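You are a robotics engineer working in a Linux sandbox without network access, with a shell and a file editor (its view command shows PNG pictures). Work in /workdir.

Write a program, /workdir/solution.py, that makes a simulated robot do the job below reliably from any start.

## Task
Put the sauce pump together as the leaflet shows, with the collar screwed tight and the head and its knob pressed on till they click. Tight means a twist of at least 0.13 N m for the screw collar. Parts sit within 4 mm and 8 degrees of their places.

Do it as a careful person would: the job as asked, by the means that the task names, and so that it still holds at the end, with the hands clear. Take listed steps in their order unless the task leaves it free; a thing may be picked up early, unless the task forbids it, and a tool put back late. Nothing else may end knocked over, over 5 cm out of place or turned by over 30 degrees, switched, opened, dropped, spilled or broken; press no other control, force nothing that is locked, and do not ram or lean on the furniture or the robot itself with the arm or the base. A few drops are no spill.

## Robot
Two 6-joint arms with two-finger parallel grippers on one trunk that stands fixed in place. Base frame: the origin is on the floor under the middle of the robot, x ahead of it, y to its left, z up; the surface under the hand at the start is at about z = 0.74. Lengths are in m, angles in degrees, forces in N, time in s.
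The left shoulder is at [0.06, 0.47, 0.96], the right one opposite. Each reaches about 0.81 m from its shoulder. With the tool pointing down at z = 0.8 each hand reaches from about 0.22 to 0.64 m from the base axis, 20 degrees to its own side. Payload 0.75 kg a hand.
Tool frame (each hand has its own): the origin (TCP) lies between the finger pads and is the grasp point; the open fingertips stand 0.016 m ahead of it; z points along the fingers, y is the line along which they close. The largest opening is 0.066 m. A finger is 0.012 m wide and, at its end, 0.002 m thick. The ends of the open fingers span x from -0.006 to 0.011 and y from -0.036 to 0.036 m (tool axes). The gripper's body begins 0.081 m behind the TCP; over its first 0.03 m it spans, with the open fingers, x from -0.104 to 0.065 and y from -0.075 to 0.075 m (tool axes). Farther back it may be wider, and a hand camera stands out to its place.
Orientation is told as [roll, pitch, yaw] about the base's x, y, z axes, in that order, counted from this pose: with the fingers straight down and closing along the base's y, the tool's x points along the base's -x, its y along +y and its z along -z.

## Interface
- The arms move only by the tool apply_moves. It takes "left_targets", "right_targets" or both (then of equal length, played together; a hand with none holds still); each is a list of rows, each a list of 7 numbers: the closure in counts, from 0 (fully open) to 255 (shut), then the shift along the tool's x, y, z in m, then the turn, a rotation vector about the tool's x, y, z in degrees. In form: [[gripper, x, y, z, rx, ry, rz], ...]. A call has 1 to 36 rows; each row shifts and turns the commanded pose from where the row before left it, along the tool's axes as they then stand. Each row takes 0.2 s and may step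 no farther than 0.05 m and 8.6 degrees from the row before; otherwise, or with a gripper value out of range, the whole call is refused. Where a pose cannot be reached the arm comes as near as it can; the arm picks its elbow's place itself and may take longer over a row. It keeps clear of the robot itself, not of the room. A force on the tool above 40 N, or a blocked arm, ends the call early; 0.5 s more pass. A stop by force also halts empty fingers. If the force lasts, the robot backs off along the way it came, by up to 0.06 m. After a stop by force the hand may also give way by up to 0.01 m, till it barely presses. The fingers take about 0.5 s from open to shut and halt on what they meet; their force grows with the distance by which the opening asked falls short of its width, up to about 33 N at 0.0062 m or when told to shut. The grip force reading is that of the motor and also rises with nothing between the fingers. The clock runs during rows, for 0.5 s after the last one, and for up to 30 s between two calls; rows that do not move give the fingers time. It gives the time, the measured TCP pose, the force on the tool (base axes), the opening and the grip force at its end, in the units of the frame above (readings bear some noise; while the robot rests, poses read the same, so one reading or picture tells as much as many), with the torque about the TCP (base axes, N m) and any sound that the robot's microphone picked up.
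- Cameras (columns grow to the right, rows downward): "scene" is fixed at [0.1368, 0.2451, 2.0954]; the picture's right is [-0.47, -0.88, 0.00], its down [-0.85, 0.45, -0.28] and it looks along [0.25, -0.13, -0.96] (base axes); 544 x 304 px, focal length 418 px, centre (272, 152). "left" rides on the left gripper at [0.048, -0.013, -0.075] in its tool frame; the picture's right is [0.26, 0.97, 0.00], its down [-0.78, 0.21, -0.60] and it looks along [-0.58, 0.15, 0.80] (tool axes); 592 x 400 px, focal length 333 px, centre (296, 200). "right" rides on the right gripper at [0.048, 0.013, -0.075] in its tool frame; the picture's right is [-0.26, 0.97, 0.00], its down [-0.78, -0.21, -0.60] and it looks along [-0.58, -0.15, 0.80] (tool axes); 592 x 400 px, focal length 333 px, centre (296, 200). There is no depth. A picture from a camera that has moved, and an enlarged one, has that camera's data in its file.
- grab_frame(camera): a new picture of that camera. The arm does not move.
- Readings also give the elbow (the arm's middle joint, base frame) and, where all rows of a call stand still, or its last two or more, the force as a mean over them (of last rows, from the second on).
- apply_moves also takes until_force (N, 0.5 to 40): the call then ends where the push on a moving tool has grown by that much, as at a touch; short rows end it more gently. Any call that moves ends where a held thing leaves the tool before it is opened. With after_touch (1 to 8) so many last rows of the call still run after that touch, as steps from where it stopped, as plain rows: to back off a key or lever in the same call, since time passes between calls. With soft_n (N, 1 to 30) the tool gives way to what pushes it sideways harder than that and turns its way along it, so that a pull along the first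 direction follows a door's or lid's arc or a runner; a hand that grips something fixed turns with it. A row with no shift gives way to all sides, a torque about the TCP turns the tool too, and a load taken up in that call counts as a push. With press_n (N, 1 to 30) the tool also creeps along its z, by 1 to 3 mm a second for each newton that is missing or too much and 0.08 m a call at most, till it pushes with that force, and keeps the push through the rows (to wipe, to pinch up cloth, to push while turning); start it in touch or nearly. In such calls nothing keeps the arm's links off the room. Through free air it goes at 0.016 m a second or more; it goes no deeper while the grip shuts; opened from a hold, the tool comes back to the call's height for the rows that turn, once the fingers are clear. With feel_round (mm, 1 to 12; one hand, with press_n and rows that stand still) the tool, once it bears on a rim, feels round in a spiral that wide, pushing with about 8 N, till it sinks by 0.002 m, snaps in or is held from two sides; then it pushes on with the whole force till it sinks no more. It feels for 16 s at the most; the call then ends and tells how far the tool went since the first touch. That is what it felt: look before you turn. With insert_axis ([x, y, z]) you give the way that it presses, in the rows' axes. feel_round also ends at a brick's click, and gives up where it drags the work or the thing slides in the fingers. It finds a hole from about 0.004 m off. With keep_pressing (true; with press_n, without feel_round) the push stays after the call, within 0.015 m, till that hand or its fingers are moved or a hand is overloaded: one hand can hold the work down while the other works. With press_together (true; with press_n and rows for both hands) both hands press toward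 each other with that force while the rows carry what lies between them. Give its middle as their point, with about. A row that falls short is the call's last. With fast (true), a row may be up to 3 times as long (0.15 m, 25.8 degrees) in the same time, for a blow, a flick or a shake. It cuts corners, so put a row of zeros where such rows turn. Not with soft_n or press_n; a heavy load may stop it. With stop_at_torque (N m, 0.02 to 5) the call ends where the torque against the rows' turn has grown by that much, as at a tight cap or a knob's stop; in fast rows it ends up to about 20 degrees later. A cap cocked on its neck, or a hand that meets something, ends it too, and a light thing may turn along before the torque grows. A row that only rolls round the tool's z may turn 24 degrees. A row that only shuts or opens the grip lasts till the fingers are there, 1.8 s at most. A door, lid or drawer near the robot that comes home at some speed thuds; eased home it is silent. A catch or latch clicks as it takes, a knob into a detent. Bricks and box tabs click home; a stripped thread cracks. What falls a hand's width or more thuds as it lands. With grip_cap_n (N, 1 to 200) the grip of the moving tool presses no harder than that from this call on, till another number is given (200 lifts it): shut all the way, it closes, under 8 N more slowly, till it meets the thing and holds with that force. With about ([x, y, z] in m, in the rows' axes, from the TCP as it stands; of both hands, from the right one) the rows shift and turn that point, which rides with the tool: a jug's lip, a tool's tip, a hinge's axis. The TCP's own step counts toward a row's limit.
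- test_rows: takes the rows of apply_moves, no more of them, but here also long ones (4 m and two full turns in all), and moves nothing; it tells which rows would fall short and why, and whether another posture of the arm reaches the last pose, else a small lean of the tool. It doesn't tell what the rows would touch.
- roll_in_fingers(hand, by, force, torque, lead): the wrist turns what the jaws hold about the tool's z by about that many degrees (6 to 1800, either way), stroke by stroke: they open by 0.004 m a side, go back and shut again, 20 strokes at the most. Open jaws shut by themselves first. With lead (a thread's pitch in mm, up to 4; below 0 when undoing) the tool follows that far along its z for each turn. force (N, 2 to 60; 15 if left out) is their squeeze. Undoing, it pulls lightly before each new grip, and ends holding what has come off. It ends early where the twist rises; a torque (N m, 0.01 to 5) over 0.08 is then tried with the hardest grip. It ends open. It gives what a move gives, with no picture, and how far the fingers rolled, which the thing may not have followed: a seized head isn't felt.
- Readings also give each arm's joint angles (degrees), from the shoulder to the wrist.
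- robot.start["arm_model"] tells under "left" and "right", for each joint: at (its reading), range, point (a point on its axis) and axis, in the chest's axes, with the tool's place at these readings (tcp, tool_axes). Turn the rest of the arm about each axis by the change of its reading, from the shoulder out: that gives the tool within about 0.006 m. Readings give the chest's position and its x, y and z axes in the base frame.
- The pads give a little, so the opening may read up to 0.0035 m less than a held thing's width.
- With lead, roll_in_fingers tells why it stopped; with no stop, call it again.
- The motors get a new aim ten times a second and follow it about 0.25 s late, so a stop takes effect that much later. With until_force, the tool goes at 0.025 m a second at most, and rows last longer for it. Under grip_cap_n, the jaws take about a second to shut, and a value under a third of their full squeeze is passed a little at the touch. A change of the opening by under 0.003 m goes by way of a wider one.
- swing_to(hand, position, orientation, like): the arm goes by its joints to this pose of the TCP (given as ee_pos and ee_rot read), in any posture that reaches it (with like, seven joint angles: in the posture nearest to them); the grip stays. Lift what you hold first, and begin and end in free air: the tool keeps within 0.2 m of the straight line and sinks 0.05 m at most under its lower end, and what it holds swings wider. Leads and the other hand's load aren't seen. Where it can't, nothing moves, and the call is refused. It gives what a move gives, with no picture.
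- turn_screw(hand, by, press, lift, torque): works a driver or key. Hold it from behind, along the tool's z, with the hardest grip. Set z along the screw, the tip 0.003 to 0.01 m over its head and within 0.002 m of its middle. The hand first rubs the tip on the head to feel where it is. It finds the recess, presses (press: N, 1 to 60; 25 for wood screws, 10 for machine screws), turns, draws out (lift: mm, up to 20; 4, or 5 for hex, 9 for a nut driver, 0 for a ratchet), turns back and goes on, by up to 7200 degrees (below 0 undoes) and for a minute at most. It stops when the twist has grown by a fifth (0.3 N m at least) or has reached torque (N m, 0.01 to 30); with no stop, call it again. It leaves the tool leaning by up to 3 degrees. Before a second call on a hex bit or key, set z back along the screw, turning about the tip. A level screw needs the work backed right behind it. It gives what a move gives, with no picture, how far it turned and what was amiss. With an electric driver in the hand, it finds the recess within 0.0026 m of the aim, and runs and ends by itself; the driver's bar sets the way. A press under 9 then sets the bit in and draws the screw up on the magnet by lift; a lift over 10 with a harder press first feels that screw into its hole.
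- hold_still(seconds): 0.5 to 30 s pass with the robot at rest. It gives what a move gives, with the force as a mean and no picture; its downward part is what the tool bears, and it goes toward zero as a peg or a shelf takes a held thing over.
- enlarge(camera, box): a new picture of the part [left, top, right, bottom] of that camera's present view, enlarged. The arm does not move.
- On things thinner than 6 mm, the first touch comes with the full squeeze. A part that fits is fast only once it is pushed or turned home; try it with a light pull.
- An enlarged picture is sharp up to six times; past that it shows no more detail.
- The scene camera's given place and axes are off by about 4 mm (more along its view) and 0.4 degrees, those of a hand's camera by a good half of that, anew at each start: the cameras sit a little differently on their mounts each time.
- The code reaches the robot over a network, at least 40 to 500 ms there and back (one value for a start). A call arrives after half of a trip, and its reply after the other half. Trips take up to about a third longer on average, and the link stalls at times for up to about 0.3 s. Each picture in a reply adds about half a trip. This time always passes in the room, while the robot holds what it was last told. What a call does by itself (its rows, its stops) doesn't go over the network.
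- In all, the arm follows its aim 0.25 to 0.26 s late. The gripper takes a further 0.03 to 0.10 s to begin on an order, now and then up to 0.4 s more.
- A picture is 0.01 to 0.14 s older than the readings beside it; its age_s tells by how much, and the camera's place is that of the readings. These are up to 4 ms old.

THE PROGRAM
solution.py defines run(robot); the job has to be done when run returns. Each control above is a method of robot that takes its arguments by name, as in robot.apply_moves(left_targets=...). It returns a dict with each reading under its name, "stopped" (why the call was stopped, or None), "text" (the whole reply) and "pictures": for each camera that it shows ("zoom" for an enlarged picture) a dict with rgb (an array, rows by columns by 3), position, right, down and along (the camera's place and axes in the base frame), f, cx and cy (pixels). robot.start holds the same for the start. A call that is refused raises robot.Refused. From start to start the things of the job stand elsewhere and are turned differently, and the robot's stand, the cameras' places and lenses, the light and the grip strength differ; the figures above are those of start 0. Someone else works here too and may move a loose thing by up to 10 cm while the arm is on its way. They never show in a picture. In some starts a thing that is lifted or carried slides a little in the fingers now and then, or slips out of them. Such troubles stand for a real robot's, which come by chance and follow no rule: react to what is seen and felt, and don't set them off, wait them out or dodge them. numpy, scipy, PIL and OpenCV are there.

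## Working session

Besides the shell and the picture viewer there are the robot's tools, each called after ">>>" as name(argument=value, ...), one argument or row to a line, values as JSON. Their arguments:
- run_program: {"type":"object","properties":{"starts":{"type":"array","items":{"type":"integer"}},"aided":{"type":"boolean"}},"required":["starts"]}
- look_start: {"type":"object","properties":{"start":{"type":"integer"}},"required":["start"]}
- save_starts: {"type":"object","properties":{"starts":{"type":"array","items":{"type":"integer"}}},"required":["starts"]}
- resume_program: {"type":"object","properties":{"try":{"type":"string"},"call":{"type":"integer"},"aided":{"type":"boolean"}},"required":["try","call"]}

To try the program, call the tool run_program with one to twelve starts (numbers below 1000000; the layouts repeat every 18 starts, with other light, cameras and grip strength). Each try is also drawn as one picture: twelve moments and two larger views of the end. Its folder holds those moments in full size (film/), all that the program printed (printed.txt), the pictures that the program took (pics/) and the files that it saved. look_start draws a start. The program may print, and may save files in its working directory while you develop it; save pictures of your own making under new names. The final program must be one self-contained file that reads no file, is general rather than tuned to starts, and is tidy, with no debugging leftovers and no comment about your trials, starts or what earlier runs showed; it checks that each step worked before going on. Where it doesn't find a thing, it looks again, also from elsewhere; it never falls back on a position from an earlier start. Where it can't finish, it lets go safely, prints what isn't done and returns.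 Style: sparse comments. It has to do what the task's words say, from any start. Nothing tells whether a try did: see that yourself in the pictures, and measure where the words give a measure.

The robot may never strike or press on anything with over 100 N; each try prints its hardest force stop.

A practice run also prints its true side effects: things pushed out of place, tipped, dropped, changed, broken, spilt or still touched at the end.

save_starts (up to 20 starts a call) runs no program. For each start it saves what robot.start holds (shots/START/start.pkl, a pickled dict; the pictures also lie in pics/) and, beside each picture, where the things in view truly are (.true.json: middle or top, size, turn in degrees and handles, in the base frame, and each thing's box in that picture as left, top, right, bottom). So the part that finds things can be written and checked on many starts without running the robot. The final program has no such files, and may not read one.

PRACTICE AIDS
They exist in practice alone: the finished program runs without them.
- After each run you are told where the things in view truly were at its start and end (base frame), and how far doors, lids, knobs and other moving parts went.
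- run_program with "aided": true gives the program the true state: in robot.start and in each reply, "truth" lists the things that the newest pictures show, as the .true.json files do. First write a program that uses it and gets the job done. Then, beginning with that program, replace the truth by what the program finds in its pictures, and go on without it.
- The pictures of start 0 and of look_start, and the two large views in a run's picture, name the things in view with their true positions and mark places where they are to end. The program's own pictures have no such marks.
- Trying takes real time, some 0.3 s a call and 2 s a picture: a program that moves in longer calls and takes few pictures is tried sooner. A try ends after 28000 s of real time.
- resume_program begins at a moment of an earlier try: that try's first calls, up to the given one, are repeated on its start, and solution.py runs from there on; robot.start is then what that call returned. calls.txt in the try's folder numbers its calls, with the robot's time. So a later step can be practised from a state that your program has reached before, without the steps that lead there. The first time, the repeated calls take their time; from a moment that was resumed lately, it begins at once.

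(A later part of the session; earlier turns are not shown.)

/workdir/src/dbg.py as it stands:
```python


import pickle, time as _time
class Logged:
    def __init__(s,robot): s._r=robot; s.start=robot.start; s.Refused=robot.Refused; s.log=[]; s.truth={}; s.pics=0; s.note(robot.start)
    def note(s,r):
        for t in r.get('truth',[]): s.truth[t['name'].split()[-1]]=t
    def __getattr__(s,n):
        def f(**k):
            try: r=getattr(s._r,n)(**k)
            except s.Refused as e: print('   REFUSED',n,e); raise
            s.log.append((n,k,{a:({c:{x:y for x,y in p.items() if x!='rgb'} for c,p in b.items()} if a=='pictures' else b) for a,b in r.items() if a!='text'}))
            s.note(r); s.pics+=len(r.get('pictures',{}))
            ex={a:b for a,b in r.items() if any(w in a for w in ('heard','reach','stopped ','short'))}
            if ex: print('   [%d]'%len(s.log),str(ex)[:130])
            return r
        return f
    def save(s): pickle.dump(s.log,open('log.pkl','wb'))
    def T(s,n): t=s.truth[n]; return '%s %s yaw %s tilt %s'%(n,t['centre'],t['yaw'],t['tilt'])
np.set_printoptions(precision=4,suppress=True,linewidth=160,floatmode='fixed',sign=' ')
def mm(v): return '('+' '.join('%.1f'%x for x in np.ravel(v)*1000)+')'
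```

```bash
cd /workdir && ls && wc -l src/* && cat mk.sh && cat src/a_core.py
```

```text
__pycache__
an1.py
an10.py
an11.py
an12.py
an13.py
an14.py
an15.py
an16.py
an17.py
an18.py
an19.py
an2.py
an20.py
an21.py
an22.py
an23.py
an3.py
an4.py
an5.py
an6.py
an7.py
an8.py
an9.py
arm0.py
arm1.py
cal.pkl
cal_rim.pkl
dev.py
e1.py
e2.py
e3.py
e4.py
e5.py
exp_base.py
kin.py
last.py
layouts.pkl
layouts.txt
lg.py
mk.sh
pics
poses.pkl
runs
sel.py
shots
solution.py
src
start0
util.py
views0.pkl
vis.py
x1.py
x2.py
x3.py
x3b.py
x4.py
x5.py
x6.py
x7.py
x8.py
x_base.py
  324 src/a_core.py
  145 src/b_vision.py
  274 src/c_shapes.py
   79 src/d_calib.py
   21 src/dbg.py
  159 src/e_find.py
  157 src/f_plan.py
  576 src/g_job.py
   58 src/zdebug.py
 1793 total
#!/bin/bash
cd /workdir
if [ "$1" = final ]; then cat src/[a-y]_*.py > solution.py; else cat src/[a-y]_*.py src/dbg.py src/zdebug.py > solution.py; fi
python3 -m py_compile solution.py && wc -l solution.py
"""Puts the sauce pump together: barrel, ball, spring, plunger, collar, head, knob."""
from itertools import product

import cv2
import numpy as np
from scipy.optimize import least_squares
from scipy.spatial import ConvexHull
from scipy.spatial.transform import Rotation

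UP = np.array([0.0, 0.0, 1.0])
TABLE_Z = 0.74
BOARD_Z = 0.75
BOARD_HALF = np.array([0.159, 0.379])


class Trouble(Exception):
    """A step did not work; it may be tried again."""


def norm(v):
    return np.linalg.norm(v, axis=-1)


def unit(v):
    v = np.asarray(v, float)
    return v / np.maximum(norm(v), 1e-12)[..., None]


def wrap(deg):
    return (deg + 180) % 360 - 180


def heading(v):
    return np.degrees(np.arctan2(v[1], v[0]))


def angle(a, b):
    return np.degrees(np.arccos(np.clip(unit(a) @ unit(b), -1, 1)))


def rot(vec):
    return cv2.Rodrigues(np.asarray(vec, float))[0]


def rotvec(R):
    return Rotation.from_matrix(R).as_rotvec()


def spin(axis, deg):
    return rot(np.eye(3)[axis] * np.radians(deg))


def grid(half, step, axes):
    ticks = np.arange(-round(half / step), round(half / step) + 1) * step
    return np.stack(np.meshgrid(*[ticks] * len(axes)), -1).reshape(-1, len(axes)) @ np.array(axes, float)


# ---------------------------------------------------------------- kinematics

DOWN = np.diag([-1.0, 1.0, -1.0])
FLANGE = np.array([[0.0, 0, 1], [0, 1, 0], [-1, 0, 0]])
UPPER, FORE, HAND, BEND = np.hypot(0.3, 0.06), 0.3, 0.2, np.arctan2(0.06, 0.3)
STIFFNESS = np.radians([43, 265, 227, 10, 37, 10.4])
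JOINT_LOW = np.array([-100, -60, 26, -160, 9, -165])
JOINT_HIGH = np.array([130, 66, 160, 160, 116, 165])
OPENING = 0.066


def shoulder(side):
    return np.array([0.06, 0.47 * side, 0.96])


def tilted(azimuth, tilt):
    """Tool axes with the fingers raised by tilt from straight down, pointing toward azimuth."""
    return spin(2, azimuth) @ spin(1, -tilt) @ DOWN


def forward(side, q):
    """Tool position and axes, and a point on and the direction of each joint's axis."""
    a = spin(2, -side * q[0])
    b = a @ spin(1, q[1])
    c = b @ spin(1, q[2] - 90)
    d = c @ spin(0, -side * q[3])
    e = d @ spin(1, q[4])
    f = e @ spin(0, -side * q[5])
    base = shoulder(side)
    elbow = base + b @ [0.06, 0, 0.3]
    wrist = elbow + FORE * c[:, 0]
    points = np.array([base, base, elbow, wrist, wrist, wrist])
    axes = np.array([-side * UP, a[:, 1], a[:, 1], -side * c[:, 0], d[:, 1], -side * e[:, 0]])
    return wrist + HAND * f[:, 0], f @ FLANGE, points, axes


def inverse(side, p, R):
    w = p - HAND * R[:, 2] - shoulder(side)
    c = (w @ w - UPPER ** 2 - FORE ** 2) / (2 * UPPER * FORE)
    if abs(c) > 1:
        return None
    e = np.arccos(c)
    lean = np.arctan2(norm(w[:2]), w[2]) - np.arctan2(FORE * np.sin(e), UPPER + FORE * np.cos(e))
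    q1, q2 = np.degrees([lean - BEND, e + BEND])
    m = (spin(2, heading(w)) @ spin(1, q1 + q2 - 90)).T @ R @ FLANGE.T
    q3, q4, q5 = np.degrees([np.arctan2(m[1, 0], -m[2, 0]), np.arccos(np.clip(m[0, 0], -1, 1)),
                             np.arctan2(m[0, 1], m[0, 2])])
    return np.array([-side * heading(w), q1, q2, -side * q3, q4, -side * q5])


def allowed(q):
    return q is not None and (q > JOINT_LOW).all() and (q < JOINT_HIGH).all()


def closure(gap):
    return int(np.clip(round(255 * (1 - gap / OPENING)), 0, 255))


class Arm:
    """One arm, commanded by its joints, with its friction and its reading errors taken out."""

    def __init__(self, robot, name):
        self.robot, self.name = robot, name
        self.side = 1 if name == "left" else -1
        self.errors = np.zeros(18)
        self.lens_R = spin(2, -14.8 * self.side) @ np.array([[0, -0.802, -0.5973], [1, 0, 0], [0, -0.5973, 0.802]])
        self.lens_R = Rotation.from_matrix(self.lens_R).as_matrix()
        self.lens_p = np.array([0.045, -0.0127 * self.side, -0.075])
        self.mount_p, self.mount_R = self.lens_p, self.lens_R
        self.grip, self.aim, self.held, self.sounds = 0, None, None, ""
        self.way = np.zeros(6)
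        self.bias = np.zeros((2, 6))
        self.read(robot.start)
        start = View(robot.start["pictures"][name], 1)
        self.told_p, self.told_R = (start.p - self.p) @ self.R, self.R.T @ start.R
        self.gain = None

    def read(self, reply):
        self.reply = reply
        self.gap = reply[self.name + "_finger_gap"]
        R = Rotation.from_euler("xyz", reply[self.name + "_ee_rot"], degrees=True).as_matrix() @ DOWN
        self.set_reading(np.array(reply[self.name + "_ee_pos"]), R)

    def set_reading(self, p, R):
        q = inverse(self.side, p, R)
        self.q = np.delete(self.reply[self.name + "_joint angles"], 2) if q is None else q
        self.p, self.R = self.pose(self.q)

    def camera(self, q, errors=None):
        e = self.errors if errors is None else errors
        p, R = forward(self.side, q + e[:6])[:2]
        base, lean = shoulder(self.side), rot(np.radians(e[15:18]))
        p = base + lean @ (p + R @ (self.lens_p + e[6:9] / 1000) - base) + e[9:12] / 1000
        return p, lean @ R @ rot(np.radians(e[12:15])) @ self.lens_R

    def pose(self, q):
        p, R = self.camera(q)
        R = R @ self.mount_R.T
        return p - R @ self.mount_p, R

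    def solve(self, p, R):
        e = self.errors
        base, lean = shoulder(self.side), rot(-np.radians(e[15:18]))
        F = lean @ R @ self.mount_R @ self.lens_R.T @ rot(-np.radians(e[12:15]))
        eye = base + lean @ (p + R @ self.mount_p - e[9:12] / 1000 - base)
        q = inverse(self.side, eye - F @ (self.lens_p + e[6:9] / 1000), F)
        return None if q is None else q - e[:6]

    def aim_for(self, q, way, force=None):
        """The command under which joints that move the given way come to rest at q."""
        p, _, points, axes = forward(self.side, q)
        reach = norm(points[2:4, :2] - points[0, :2]) * np.sign([q[1] + 11.3, 1])
        load = 11.0 * reach[0] + 8.5 * reach[1] + 3.3 * (norm(p[:2] - points[0, :2]) - reach[1])
        low = np.array([-0.13, 0.05 * load, 0.15, -0.1, -0.2, -0.2]) + self.bias[0]
        high = np.array([0.11, 0.4 + 0.3 * load, 0.7, 0.25, 0.25, 0.2]) + self.bias[1]
        aim = q - (low + high) / 2 + way * (high - low) / 2
        if force is not None:
            aim = aim + (axes * np.cross(p - points, force)).sum(1) / STIFFNESS
        return aim

    def swing(self, q):
        aim = self.aim_for(q, np.zeros(6))
        p, R = forward(self.side, aim)[:2]
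        rpy = Rotation.from_matrix(R @ DOWN).as_euler("xyz", degrees=True)
        try:
            self.read(self.robot.swing_to(hand=self.name, position=p.tolist(), orientation=rpy.tolist(),
                                          like=np.insert(aim, 2, 0).tolist()))
        except self.robot.Refused:
            raise Trouble("the %s arm finds no way" % self.name)
        self.aim, self.way = aim, np.zeros(6)
        if self.reply["stopped"]:
            self.aim = self.q
            raise Trouble(self.reply["stopped"])

    def play(self, aims, **options):
        """Runs through joint commands, one to a row. Returns why it stopped, or None."""
        rows = []
        p0, R0 = forward(self.side, self.aim)[:2]
        for aim in aims:
            p1, R1 = forward(self.side, aim)[:2]
            turn = rotvec(R0.T @ R1)
            n = int(max(norm(p1 - p0) / 0.045, np.degrees(norm(turn)) / 8)) + 1
            for k in range(n):
                shift = (R0 @ rot(turn * k / n)).T @ (p1 - p0) / n
                rows.append([self.grip] + shift.tolist() + np.degrees(turn / n).tolist())
            p0, R0 = p1, R1
        self.aim = aims[-1]
        for k in range(0, len(rows), 36):
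            self.read(self.robot.apply_moves(**{self.name + "_targets": rows[k:k + 36]}, **options))
            self.sounds += str(self.reply.get("heard", ""))
            if self.reply["stopped"]:
                self.aim, self.way = self.q, np.zeros(6)
                return self.reply["stopped"]
            if any("out of reach" in key for key in self.reply):
                self.aim = self.q
                self.swing(self.q)
                return "out of reach"
        return None

    def follow(self, path, force=None, **options):
        aims, last = [], self.q
        for q in path:
            self.way = np.clip(self.way + (q - last) / [0.04, 0.08, 0.06, 0.15, 0.12, 0.15], -1, 1)
            aims.append(self.aim_for(q, self.way, force))
            last = q
        return self.play(aims, **options)

    def straight(self, p, R, step=0.012, start=None):
        p0, R0 = (self.p, self.R) if start is None else start
        turn = rotvec(R @ R0.T)
        n = int(max(norm(p - p0) / step, np.degrees(norm(turn)) / 4)) + 1
        path = [self.solve(p0 + (p - p0) * k / n, rot(turn * k / n) @ R0) for k in range(1, n + 1)]
        if any(q is None for q in path):
            raise Trouble("the %s arm does not reach" % self.name)
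        return path

    def line(self, p, R=None, step=0.012, **options):
        stop = self.follow(self.straight(p, self.R if R is None else R, step), **options)
        if stop:
            raise Trouble(stop)

    def sweep(self, q, rise):
        """Joint path to q that starts and ends gently, with the shoulder raised by so much on the way."""
        far = max(norm(self.pose(q)[0] - self.p) / 0.035, (abs(q - self.q) / [4, 4, 5, 9, 6, 9]).max())
        s = np.linspace(0, 1, int(far + rise / 2) + 4)
        path = self.q + (q - self.q) * (s * s * (3 - 2 * s))[:, None]
        path[:, 1] = np.maximum(path[:, 1] - rise * abs(np.sin(np.pi * s)) ** 1.5, JOINT_LOW[1])
        return path

    def stroke(self, p, R, tip=np.zeros(3), tol=0.0005, tries=6):
        """Brings the tool's point tip to p. The joints stick, so each try comes down from a short run-up."""
        q = self.solve(p - R @ tip, R)
        lower = self.solve(p - R @ tip - 0.01 * UP, R)
        if q is None or lower is None:
            raise Trouble("the %s arm does not reach" % self.name)
        way = np.where(lower - q < -0.02, -1.0, 1.0)
        back = np.array([0.7, 3.5, 2.0, 1.3, 2.0, 1.3])
        for k in range(tries):
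            aim = self.aim_for(q, way)
            stop = self.play([aim - way * back * s for s in (1, 1, 0.3, 0, 0)])
            if stop:
                raise Trouble(stop)
            self.way = way
            miss = self.p + self.R @ tip - p
            self.bias[(way < 0).astype(int), range(6)] += np.clip(self.q - q, -0.6, 0.6) * 0.6 / (1 + 0.4 * k)
            self.bias = np.clip(self.bias, -0.7, 0.7)
            if norm(miss[:2]) < tol * (1 + 0.12 * k) and abs(miss[2]) < 3 * tol:
                break

    def dip(self, depth):
        """Lowers the tool by the shoulder alone; friction keeps the other joints, and so the aim, as they are."""
        self.way = np.eye(6)[1]
        q = self.q + self.way * np.degrees(depth / norm((self.p - shoulder(self.side))[:2]))
        stop = self.play([self.aim_for((self.q + q) / 2, self.way)] + [self.aim_for(q, self.way)] * 2)
        if stop:
            raise Trouble(stop)

    def rest(self):
        """Takes the strain off the joints, so that they stop creeping."""
        self.way = np.zeros(6)
        return self.play([self.aim_for(self.q, self.way)])

    def fingers(self, gap, rows=2, **options):
        self.grip = closure(gap)
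        self.way = np.zeros(6)
        return self.play([self.aim_for(self.q, self.way)] * rows, **options)

    def facing(self, p):
        return heading(p - shoulder(self.side))

    def hand(self, pieces=6):
        return Hand(self.side, self.p, self.R, self.gap + 0.002 * (self.held is not None), pieces)

    def carried(self):
        return self.held.moved(self.p, self.R)

    def carry(self, thing):
        self.held = thing.moved(-self.p).moved(0, self.R.T)

    def look(self, target=None, size=None):
        """A picture from this hand, enlarged to show that size round the target if one is given."""
        if target is None:
            picture = self.robot.grab_frame(camera=self.name)["pictures"][self.name]
        else:
            start = self.robot.start["pictures"][self.name]
            whole = np.array(start["rgb"].shape[1::-1])
            eye, R = self.camera(self.q)
            D = (target - eye) @ R
            span = whole * np.clip(start["f"] * size / D[2] / whole[1], 0.2, 1)
            corner = np.clip(whole / 2 + start["f"] * D[:2] / D[2] - span / 2, 0, whole - span)
            area = np.r_[corner, corner + span].astype(int).tolist()
            picture = self.robot.enlarge(camera=self.name, box=area)["pictures"]["zoom"]
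        if self.gain is None:
            self.gain = colour_gain(picture["rgb"])
        view = View(picture, 1 if self.gain is None else self.gain)
        R = view.R @ self.told_R.T
        self.set_reading(view.p - R @ self.told_p, R)
        view.q, view.gap, view.hands = self.q, self.gap, [self.hand(2)]
        view.p, view.R = self.camera(self.q)
        view.doubt = np.array([1, 1, 0.8, 0.2, 0.2, 0.2])
        return view

    def viewpoint(self, target, far, tilt, turn):
        """Joints that show the target clear of the fingers, from that far and turned so far off the arm's line."""
        R = tilted(self.facing(target) + self.side * turn, tilt)
        q = self.solve(target - R @ (far * unit([-0.3, 0.08 * self.side, 0.95]) + self.mount_p), R)
        return q if allowed(q) else None
```

```bash
cd /workdir && cat src/g_job.py
```

```text
# ---------------------------------------------------------------- the job

PARK = np.array([0.0, -42, 135, 0, 75, 0])
ORDER = ("barrel", "ball", "spring", "plunger", "collar", "head", "knob")
UNSEEN = ("ball", "spring")
# Height over the crock's foot at which a part ends.
HOME = {"barrel": 0.016, "plunger": 0.088, "collar": 0.1, "head": 0.171, "knob": 0.198}
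TIGHT = 0.091


class Job:
    def __init__(self, robot):
        self.robot = robot
        self.arms = [Arm(robot, "left"), Arm(robot, "right")]
        self.table = self.planner = self.things = None

    # ---- getting about

    def other(self, arm):
        return self.arms[arm is self.arms[0]]

    def room(self, arm):
        other = self.other(arm)
        return Room(self.table, [*self.things.values()] + ([other.carried()] if other.held else []), [other.hand()])

    def travel(self, arm, q):
        """Goes to the joints q by the lowest path that keeps clear."""
        if not allowed(q):
            raise Trouble("the %s arm does not reach" % arm.name)
        room, best = self.room(arm), NO_WAY
        for rise in (0, 7, 14, 22, 32):
            path = arm.sweep(q, rise)
            hands = [Hand(arm.side, *arm.pose(k), arm.gap) for k in path]
            clear, P = np.array([room.clearance(hand, arm.held) for hand in hands]), np.array([hand.p for hand in hands])
            need = np.minimum(clear[0] + 0.3 * norm(P - P[0]), clear[-1] + 0.3 * norm(P - P[-1])).clip(max=0.035)
            best = min(best, ((need - clear).max(), path), key=first)
            if best[0] < 0.005:
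                break
        self.lack = best[0]
        stop = arm.follow([*best[1][1:], q])
        self.other(arm).read(arm.reply)
        if stop:
            raise Trouble(stop)

    def park(self, arm):
        if arm.aim is None or self.table is None:
            arm.swing(PARK)
        elif abs(arm.q - PARK).max() > 4:
            self.travel(arm, PARK)

    def outlooks(self, arm, target, points, hiding, fars, tilts, turns):
        """Postures from which this arm's camera shows the points, the best first: cost, joints, line of sight."""
        room, found = self.room(arm), []
        for far, tilt, turn in product(fars, tilts, turns):
            q = arm.viewpoint(target, far, tilt, turn)
            if q is not None and room.clearance(Hand(arm.side, *arm.pose(q), OPENING)) > 0.035:
                eye = arm.camera(q)[0]
                shown = unhidden(points, eye, hiding) & ~self.other(arm).hand().hides(points, eye, 0.002)
                cost = 0.2 * posture_cost(q) + 3 * (1 - shown.mean()) + 6 * abs(far - fars[0]) + abs(tilt - tilts[0]) / 40
                found.append((cost + abs(turn - turns[0]) / 200, q, target - eye))
        if not found:
            raise Trouble("the %s arm finds no place to look from" % arm.name)
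        return sorted(found, key=first)

    # ---- looking round

    def overview(self):
        """The fixed camera's picture, with the work area pieced together from enlargements."""
        for arm in self.arms:
            self.park(arm)
        whole = self.robot.grab_frame(camera="scene")["pictures"]["scene"]
        gain = colour_gain(whole["rgb"])
        if self.table is None:
            board = None if gain is None else find_board(View(whole, gain))
            if board is None:
                raise Trouble("the board is not in sight")
            self.table = Table(board)
            self.things, self.planner = self.table.things, Planner(self.table, self.arms)
        size = np.array(whole["rgb"].shape[1::-1])
        tile = size // 4
        area = np.array(list(product(np.linspace(-0.27, 0.17, 12), np.linspace(-0.42, 0.4, 20), (0.74, 0.8))))
        u = np.clip(View(whole, 1).project(area + np.append(self.table.board[:2], 0)), 0, size - 1)
        low = u.min(0).astype(int)
        rgb = cv2.resize(whole["rgb"], None, fx=4, fy=4)
        for x, y in np.minimum(low + np.unique((u - low) // tile, axis=0).astype(int) * tile, size - tile).tolist():
            area = [x, y, x + int(tile[0]), y + int(tile[1])]
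            zoom = self.robot.enlarge(camera="scene", box=area)["pictures"]["zoom"]["rgb"]
            rgb[4 * y:4 * area[3], 4 * x:4 * area[2]] = cv2.resize(zoom, (4 * tile).tolist())
        view = View(dict(whole, rgb=rgb, **{k: 4 * whole[k] for k in ("f", "cx", "cy")}), 1 if gain is None else gain)
        true_up(view, self.table.board)
        return view

    def survey(self):
        """Finds the crock and all loose parts from above."""
        view, table = self.overview(), self.table
        table.find_bare(view)
        lost = []
        for name in ("crock", "knob", "ball", "collar", "barrel", "plunger", "head", "spring"):
            if name in table.stack[1:] or any(arm.held and arm.held.name == name for arm in self.arms):
                continue
            if name in self.things and table.confirm([view], [self.things[name]])[0] > 0.5:
                table.blank(view, self.things[name])
            else:
                lost.append(name)
        for name in lost:
            for seated in table.stack[1:]:
                if seated in self.things:
                    table.blank(view, self.things[seated])
            merit, thing = table.search(view, name, table.spots())
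            if merit > 0.4:
                table.note(thing)
                table.blank(view, thing)
        if "crock" not in self.things:
            raise Trouble("the crock is not in sight")

    def hunt(self, name):
        """Looks for a part with the hands' cameras, all over the table."""
        for arm in self.arms:
            self.park(self.other(arm))
            for x, y in ((-0.2, 0.3), (0.06, 0.3), (0.08, 0.08), (-0.18, 0.08)):
                spot = np.append(self.table.board[:2] + [x, y * arm.side], BOARD_Z)
                self.travel(arm, self.outlooks(arm, spot, spot[None], [], (0.4, 0.33), (10, 0, 20, 30), (0, -25, 25))[0][1])
                merit, thing = self.table.search(arm.look(), name, spot + grid(0.16, 0.08, np.eye(3)[:2]))
                if merit > 0.5:
                    return self.table.note(thing)
        raise Trouble("the %s is nowhere to be seen" % name)

    def calibrate(self, arm):
        """Shows the arm's camera the board and the crock from several sides."""
        board, crock, views = np.append(self.table.board[:2], BOARD_Z), self.things["crock"], []
        self.park(self.other(arm))
        arm.grip = 0
        for target, far, tilt, turn in ((board + [-0.12, 0.3 * arm.side, 0], 0.33, 0, -10),
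                                        (board + [0.12, 0.28 * arm.side, 0], 0.35, 15, 10),
                                        (crock.middle, 0.32, 25, -45), (crock.middle, 0.27, 30, -10),
                                        (crock.middle, 0.32, 25, 40), (crock.middle, 0.45, 20, 5)):
            postures = [arm.viewpoint(target, far, tilt + more, turn) for more in range(0, 33, 8)]
            postures = [q for q in postures if q is not None and arm.pose(q)[0][2] > 0.92]
            if postures:
                self.travel(arm, postures[0])
                views.append(arm.look())
                if len(views) == 2:
                    arm.fingers(0.02, 3)
                    narrow = arm.look()
                    arm.grip = 0
        misses = calibrate(arm, views, self.table.board, crock), find_fingers(arm, [views[1], narrow])
        arm.read(arm.reply)
        self.misses = misses
        if max(misses) > 1.5:
            raise Trouble("the %s arm could not be calibrated" % arm.name)
        return views

    def sight(self, arm, name, earlier=()):
        """Updates a loose part's pose from a new picture. Returns the pictures that show it there."""
        table, thing = self.table, self.things[name]
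        view = arm.look(thing.middle, 0.06 + 2 * thing.shape.size)
        if earlier:
            view.doubt = np.zeros(6)
        merit, found = table.confirm([view], [thing] + table.leanings(table.best_shift(view, thing, 0.012, 0.002)[1]))
        if merit < 0.4:
            view, earlier = arm.look(), ()
            merit, found = table.search(view, name, thing.middle + grid(0.08, 0.08, np.eye(3)[:2]))
            if merit < 0.4:
                table.mistaken.append((name, self.things.pop(name).middle))
                raise Trouble("the %s is not where it was" % name)
        elif earlier and norm(found.middle - thing.middle) < 0.008:
            doubt = np.maximum(table.doubt(found), [0, 0, 1.5, 0, 0, 0])
            merit, found = table.confirm([*earlier, view], [thing] + table.leanings(found), doubt)
        else:
            earlier = ()
        self.things[name], self.merit = found, merit
        return [*earlier, view]

    # ---- picking up

    def pick(self, name):
        """Takes the part up. Returns the arm and the pose to set it down in, or None if it can go to its seat."""
        if name not in self.things:
            self.hunt(name)
        looker, views = None, ()
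        for _ in range(7):
            arm, held, R, goal = self.planner.plan(self.things[name])
            self.park(self.other(arm))
            before, room = self.things[name], self.planner.room(name)
            if looker is not arm:
                looker, arm.grip = arm, 0
                points = before.at(before.shape.cloud[::5])
                self.travel(arm, self.outlooks(arm, before.middle, points, self.table.others(name), (0.26, 0.32),
                                               (15, 5, 25, 35, 45), (-12, 12, -36, 36))[0][1])
                views = self.sight(arm, name)
                continue
            arm.grip = closure(open_gap(name))
            self.travel(arm, arm.solve(room.tool_for(before, held, R)[0] - 0.05 * R[:, 2] + 0.01 * UP, R))
            views = self.sight(arm, name, views[-1:])
            thing = self.things[name]
            if norm(thing.middle - before.middle) < 0.006 and thing.turn_from(before) < 6:
                self.grasp(arm, thing, room.tool_for(thing, held, R)[0], R)
                return arm, goal
        raise Trouble("the %s does not stay put" % name)

    def grasp(self, arm, thing, p, R):
        arm.line(p + 0.012 * UP, R)
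        arm.stroke(p, R, tol=0.0008)
        arm.fingers(0, 4, grip_cap_n=200)
        if not -0.006 < arm.gap - GRIPS[thing.name][2] < 0.003:
            raise Trouble("the fingers closed to %.0f mm on the %s" % (1000 * arm.gap, thing.name))
        arm.carry(self.things.pop(thing.name))
        point, axis = arm.held.at(GRIPS[thing.name][0] * UP), arm.held.axis
        arm.held = arm.held.moved([0, -point[1], 0], rot(np.cross(axis, unit(axis * [1, 0, 1]))), point)
        self.lift(arm)

    def lift(self, arm):
        """Raises the hand till what it holds is free."""
        rise = 0.05
        if arm.held and norm((arm.carried().p - self.things["crock"].p)[:2]) < 0.04:
            top = max(thing.top[2] for name, thing in self.things.items() if name in self.table.stack)
            rise = max(top + HOVER - arm.carried().p[2], 0.005)
        arm.line(arm.p + rise * UP, step=0.008)

    # ---- setting down

    def watch(self, watcher, holder, points):
        middle = (points.min(0) + points.max(0)) / 2
        view = watcher.look(middle, 1.9 * norm(points - middle).max())
        view.hands.append(holder.hand())
        return view

    def find_crock(self, views, others=()):
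        crock = self.things["crock"]
        (crock,), (share,) = fit(views, [(crock, crock.top, [2, 2, 0.3, 0.1, 0.1, 0])],
                                 [self.things[n] for n in self.table.stack[1:] if n in self.things] + [*others],
                                 (0.004, 0.002, 0.001))
        self.crock_share = share
        if share < 0.3:
            raise Trouble("the crock is not where it was")
        self.table.note(crock)

    def find_in_hand(self, arm, views):
        """Finds the held part, which may have slid or turned between the fingers."""
        name = arm.held.name
        thing, pivot = arm.carried(), arm.carried().at(GRIPS[name][0] * UP)
        shifts, guesses = grid(0.014, 0.002, arm.R.T[::2]), []
        for turn in range(-30, 31, 5) if name != "ball" else (0,):
            turned = thing.moved(0, rot(arm.R[:, 1] * np.radians(turn)), pivot)
            score = sum(scan(view, turned, shifts) for view in views) - 3 * norm(shifts) - abs(turn) / 500
            guesses.append((score.max(), turned.moved(shifts[score.argmax()])))
        guesses = [thing] + [guess for _, guess in sorted(guesses, key=first, reverse=True)[:4]]
        merit, found = self.table.confirm(views, guesses, [3, 3, 3, 3, 3, 3 * (name == "head")])
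        self.merit = merit
        if merit < 0.25:
            raise Trouble("the %s does not show in the fingers" % name)
        arm.carry(found)

    def measure(self, arm, views, doubt):
        """Fits the held part and what it goes on to the same pictures. Returns how well the part fits."""
        name, crock = arm.held.name, self.things["crock"]
        target = self.things[SEATS[name][0]]
        loose = [(arm.carried(), arm.carried().middle, np.array([1, 1, 1, 1, 1, name == "head"]) * doubt),
                 (crock, crock.top, [0.5, 0.5, 0.2, 0.1, 0.1, 0])]
        if target is not crock:
            lean = 0.3 if target.name == "barrel" else doubt / 2
            loose.append((target, target.top, [doubt / 2, doubt / 2, 0.5, lean, lean, doubt * (target.name == "head")]))
        rest = [self.things[n] for n in self.table.stack[1:] if n in self.things and n != target.name]
        (held, *fixed), shares = fit(views, loose, rest)
        arm.carry(held)
        self.things.update({thing.name: thing for thing in fixed})
        self.shares = shares
        return shares[0]

    def install(self, arm, nudge):
        """Lines the held part up over its seat, watched by the other hand, and lowers it."""
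        name, watcher = arm.held.name, self.other(arm)
        on = SEATS[name][0]
        cost, _, R = self.planner.seating(arm, arm.held, self.planner.room(name))
        if cost == np.inf:
            raise Trouble("the %s can't be set in as it is held" % name)
        self.travel(arm, arm.solve(self.things[on].top + (HOVER + 0.02) * UP - R @ arm.held.p, R))
        arm.line(self.things[on].top + HOVER * UP - R @ arm.held.p, R)
        arm.rest()
        mouth, load = self.things[on].top, arm.carried()
        frame_points = np.r_[load.at(load.shape.corners), mouth + around(0.04, -0.02, np.arange(6)),
                             self.things["crock"].top[None] - 0.02 * UP]
        points = np.r_[load.at(load.shape.cloud[load.shape.cloud[:, 2] < 0.015][::2]), mouth + around(0.012, 0, np.arange(40))]
        watcher.grip = 0
        spots = self.outlooks(watcher, frame_points.mean(0), points, [], (0.25, 0.3, 0.36, 0.42), (36, 28, 20, 44),
                              (0, -15, 15, -30, 30, -45, 45))[:50]
        pair = min(product(spots, spots), key=lambda k: 0.8 * k[0][0] + k[1][0] - min(angle(k[0][2], k[1][2]), 50) / 25)
        views = []
        for _, q, _ in pair:
            self.travel(watcher, q)
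            views.append(self.watch(watcher, arm, frame_points))
        self.find_crock(views, [load])
        views.append(arm.look())
        self.find_in_hand(arm, views)
        self.measure(arm, views, 2)
        self.pair = pair

        aside = nudge * unit(pair[1][2] * [1, 1, 0])
        for k in range(5):
            if name != "ball":
                R = frame(R @ arm.held.axis).T @ R
            aim = self.things[on].top + 0.004 * UP + aside
            if k == 0:
                arm.line(aim + 0.008 * UP - R @ arm.held.p, R)
            arm.stroke(aim, R, arm.held.p)
            arm.rest()
            view = self.watch(watcher, arm, frame_points)
            arm.read(self.robot.hold_still(seconds=0.5))
            if self.measure(arm, [view], 0.8) < 0.3:
                raise Trouble("the %s has slid in the fingers" % name)
            miss = arm.carried().p - self.things[on].top - aside
            self.miss = miss
            if norm(miss[:2]) < (0.0025 if name == "ball" else 0.0006 + 0.0002 * k):
                break
        self.lower(arm, R)
        self.let_go(arm)
        self.check(name, watcher, frame_points)

    def lower(self, arm, R):
        name = arm.held.name
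        if name == "ball":
            return
        mouth, seat = self.things[SEATS[name][0]].top, self.planner.seat(name).p
        arm.sounds = ""
        arm.dip(arm.carried().p[2] - mouth[2] + 0.007)
        if arm.carried().p[2] > mouth[2] - 0.0025:
            raise Trouble("the %s does not go in" % name)
        if name == "collar":
            arm.line(mouth - 0.045 * UP - R @ arm.held.p, R, 0.005)
        elif name != "barrel":
            seat[:2] = mouth[:2]
        clicks = name in ("head", "knob")
        for force in (0, 2, 4, 7) + (10, 14, 18) * clicks:
            if clicks and arm.sounds:
                return
            arm.line(seat - 0.001 * UP - R @ arm.held.p, R, 0.005, force=-force * UP)
            left = arm.carried().p[2] - seat[2]
            if left < (-0.004 if clicks else 0.0015):
                return
        if left > 0.008:
            raise Trouble("the %s is stuck %.0f mm above its seat" % (name, 1000 * left))

    def let_go(self, arm):
        thing = arm.carried()
        arm.rest()
        arm.fingers(open_gap(thing.name), 3)
        arm.held, self.things[thing.name] = None, thing
        self.back_off(arm)

    def back_off(self, arm):
        arm.line(arm.p + 0.03 * UP - 0.015 * arm.R[:, 2])
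        arm.line(arm.p + 0.02 * UP - 0.05 * arm.R[:, 2], step=0.025)

    def check(self, name, watcher, frame_points):
        """Makes sure that a part which was let go sits in its place."""
        table, released = self.table, self.things.pop(name)
        view = self.watch(watcher, self.other(watcher), frame_points)
        self.find_crock([view], [] if name in UNSEEN else [released])
        if name in UNSEEN:
            merit, thing = table.confirm([view], [released], [2, 2, 8, 2, 2, 0])
            stuck = merit > 0.5 and thing.top[2] > self.things["barrel"].top[2] + 0.005
        else:
            seat = Thing(name, self.things["crock"].p + HOME[name] * UP, frame(released.axis).T @ released.R)
            guesses = [seat.moved(k * 0.003 * UP) for k in range(-2, 7)] + [released]
            merit, thing = table.confirm([view], guesses, [0.7, 0.7, 3, 1, 1, 8 * (name == "head")])
            if merit < 0.3:
                raise Trouble("the %s is not on the pump" % name)
            high = thing.p[2] - seat.p[2]
            stuck = high > (0.008 if name == "collar" else 0.003)
            self.high = high
        self.merit = merit
        if stuck or name not in UNSEEN:
            self.things[name] = thing
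        if stuck:
            raise Trouble("the %s stands too high" % name)
        table.stack.append(name)

    def set_down(self, arm, goal):
        name = arm.held.name
        cost, _, R = self.planner.room(name).handle(arm, arm.held, alike(goal))
        if cost == np.inf:
            raise Trouble("the %s can't be set down as it is held" % name)
        self.travel(arm, arm.solve(goal.p + 0.04 * UP - R @ arm.held.p, R))
        self.find_in_hand(arm, [arm.look()])
        if name != "ball":
            R = frame(R @ arm.held.axis).T @ R
        arm.line(goal.p + 0.012 * UP - R @ arm.held.p, R)
        arm.stroke(goal.p + 0.004 * UP, R, arm.held.p, tol=0.0015)
        arm.dip(arm.carried().p[2] - goal.p[2] + 0.0015)
        self.let_go(arm)
        self.things[name] = Thing(name, np.append(self.things[name].p[:2], goal.p[2]), goal.R)

    # ---- screwing

    def wrench_path(self, arm, middle, tilt, azimuths):
        return [arm.solve(middle - GRIPS["collar"][1] * R[:, 2], R) for R in (tilted(a, tilt) for a in azimuths)]

    def widest_turn(self):
        """The arm, the lean and the range of headings with which the collar can be turned farthest in one stroke."""
        room, middle, best = self.planner.room("collar"), self.things["collar"].at(GRIPS["collar"][0] * UP), NO_WAY
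        for arm, tilt in product(self.arms, range(30, 56, 5)):
            azimuths = arm.facing(middle) + np.arange(60, -61, -3)
            costs = np.array([[posture_cost(q) for q in self.wrench_path(arm, middle + dz * UP, tilt, azimuths)]
                              for dz in (-0.012, 0.015)]).max(0)
            for k in np.nonzero(costs < np.inf)[0]:
                costs[k] += max(1 - room.clearance(Hand(arm.side, middle - 0.01 * UP, tilted(azimuths[k], tilt), OPENING))
                                / 0.008, 0) * 20
            for i, n in product(range(len(costs)), range(8, 30)):
                if i + n < len(costs):
                    best = min(best, (costs[i:i + n + 1].max() / 3 + 90 / n, arm, (tilt, azimuths[i], azimuths[i + n])), key=first)
        if best[0] == np.inf:
            raise Trouble("no arm can turn the collar")
        return best[1], *best[2]

    def screw(self):
        """Turns the collar down stroke by stroke, with a light grip, till the twist rises at the bottom."""
        arm, tilt, start, end = self.widest_turn()
        self.park(self.other(arm))
        arm.grip, R, point, turned = 0, tilted(start, tilt), GRIPS["collar"][0] * UP, 0
        self.travel(arm, self.wrench_path(arm, self.things["collar"].at(point) + 0.05 * UP - 0.03 * R[:, 2], tilt, [start])[0])
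        arm.line(self.things["collar"].at(point) + 0.025 * UP - 0.01 * R[:, 2], R)
        while turned < 1500:
            view, collar = arm.look(), self.things["collar"]
            view.doubt = np.zeros(6)
            merit, found = self.table.confirm([view], [collar], [2, 2, 1.5, 0.5, 0.5, 0])
            if merit < 0.3:
                raise Trouble("the collar is not where it was")
            self.table.note(self.things["crock"].moved((found.p - collar.p) * [1, 1, 0]))
            self.things["collar"] = Thing("collar", found.p)
            middle, high = found.p + point, found.p[2] - self.things["crock"].p[2] - TIGHT
            arm.line(middle - GRIPS["collar"][1] * R[:, 2], R, 0.005)
            arm.fingers(0, 2, grip_cap_n=6)
            if abs(arm.gap - 0.056) > 0.004:
                raise Trouble("the fingers closed to %.0f mm on the collar" % (1000 * arm.gap))
            path = self.wrench_path(arm, middle - 0.0005 * UP, tilt, np.linspace(start, end, int((start - end) / 2.6) + 1))
            stop = arm.follow(path, force=-(4 if high < 0.011 else 6) * UP, stop_at_torque=0.17)
            reached = start + wrap(heading(arm.R[:, 2]) - start)
            turned += start - reached
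            self.stroked(arm, merit, high, turned, stop)
            arm.rest()
            arm.fingers(OPENING, 2)
            if stop and "torque" in stop and high < 0.003:
                arm.fingers(OPENING, 1, grip_cap_n=200)
                return self.back_off(arm)
            above = middle + 0.015 * UP
            path = arm.straight(arm.p + 0.015 * UP, arm.R, 0.008)
            path += self.wrench_path(arm, above, tilt, np.linspace(reached, start, int(abs(start - reached) / 7) + 2))
            stop = arm.follow(path + path[-1:])
            if stop:
                raise Trouble(stop)
        raise Trouble("the collar does not tighten")

    def stroked(self, *args):
        pass

    # ---- the spout

    def read_label(self, view):
        """The heading of the crock's front, which is the middle of its lettering."""
        turn, z = np.meshgrid(np.arange(100, 260, 0.5), np.arange(0.01, 0.062, 0.001))
        crock = self.things["crock"]
        X = crock.p + around(0.06, z, np.radians(turn))
        r, g, _ = np.moveaxis(view.at(view.rgb, view.project(X)), 2, 0)
        facing = (unit(view.p - X) * around(1, 0, np.radians(turn))).sum(2) > 0.15
        ink = turn[(r - g > 0.12 * (r + g)) & facing & view.sees(X.reshape(-1, 3)).reshape(turn.shape)]
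        ends = np.percentile(ink, [1, 99]) if len(ink) > 100 else (0, 0)
        self.ends = ends
        return np.mean(ends) if 50 < ends[1] - ends[0] < 80 else None

    def face_crock(self):
        """Looks at the pump from the front. Returns the arm that looked."""
        crock, arm = self.things["crock"], self.arms[0]
        self.park(self.other(arm))
        arm.grip = 0
        label = crock.p + around(0.061, 0.035, np.radians(np.arange(145, 216, 5)))
        spots = self.outlooks(arm, crock.top, label, [], (0.3, 0.36), (30, 20, 40), (45, 35, 55, 25))
        self.travel(arm, min(spots, key=lambda k: k[0] + abs(heading(k[2])) / 20)[1])
        view = arm.look(crock.top, 0.26)
        self.find_crock([view])
        front = self.read_label(view)
        if front is not None:
            self.planner.front = front
        return view

    def spout_error(self):
        view, head = self.face_crock(), self.things["head"]
        turned = [head.moved(0, spin(2, yaw), head.p) for yaw in range(-60, 61, 6)]
        merit, head = self.table.confirm([view], turned, [0.5, 0.5, 1, 0.5, 0.5, 6])
        if merit < 0.3:
            raise Trouble("the head does not show")
        self.things["head"], self.merit = head, merit
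        return wrap(self.planner.front - heading(head.R[:, 0]))

    def aim_spout(self):
        """Swings the spout to the front by closing the fingers on it where it should be."""
        for _ in range(5):
            error, head = self.spout_error(), self.things["head"]
            if abs(error) < 2.5:
                return
            way = heading(head.R[:, 0]) + np.clip(error, -24, 24)
            point = head.p + around(0.052, 0.021, np.radians(way))
            arm, R = min(((arm, tilted(way + 180, tilt)) for arm in self.arms for tilt in range(20, 50, 5)),
                         key=lambda k: sum(posture_cost(k[0].solve(point + dz * UP, k[1])) for dz in (0, 0.06)))
            self.park(self.other(arm))
            p = point - 0.008 * R[:, 2]
            self.travel(arm, arm.solve(p + 0.05 * UP, R))
            arm.line(p + 0.012 * UP, R)
            arm.stroke(p, R, tol=0.001)
            for gap in (0.05, 0.035, 0.022, 0.01):
                arm.fingers(gap, 1)
            arm.fingers(0.04, 2)
            self.back_off(arm)
        raise Trouble("the spout does not stay at the front")

    # ---- the whole

    def withdraw(self):
        """Gets both hands clear after a step has failed, keeping hold of a part that is still in the fingers."""
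        for arm in self.arms:
            if arm.held and abs(arm.gap - GRIPS[arm.held.name][2]) > 0.007:
                arm.held = None
            if arm.aim is not None and self.table and abs(arm.q - PARK).max() > 4:
                if not arm.held and arm.grip:
                    arm.fingers(min(arm.gap + 0.02, OPENING), 3)
                try:
                    self.lift(arm)
                except Trouble as trouble:
                    print(trouble)

    def persist(self, step, *args, tries=4):
        for k in range(tries):
            try:
                if k:
                    self.withdraw()
                    self.survey()
                return step(*args)
            except Trouble as trouble:
                print("trouble:", trouble)
                if k == tries - 1:
                    raise

    def prepare(self):
        if "crock" not in (self.things or {}):
            self.survey()
        for arm in self.arms:
            if not arm.errors.any():
                self.calibrate(arm)

    def fit_part(self, name):
        while name not in self.table.stack:
            arm, goal = next(((arm, None) for arm in self.arms if arm.held), None) or self.pick(name)
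            if goal:
                self.set_down(arm, goal)
            else:
                self.install(arm, 0)

    def assemble(self):
        self.persist(self.prepare)
        for name in ORDER:
            self.persist(self.fit_part, name)
            if name == "collar":
                self.persist(self.screw)
                self.persist(self.face_crock)
        self.persist(self.aim_spout)
        for arm in self.arms:
            self.park(arm)


def run(robot):
    job = Job(robot)
    try:
        job.assemble()
    except Trouble as trouble:
        print("not done:", trouble)
```

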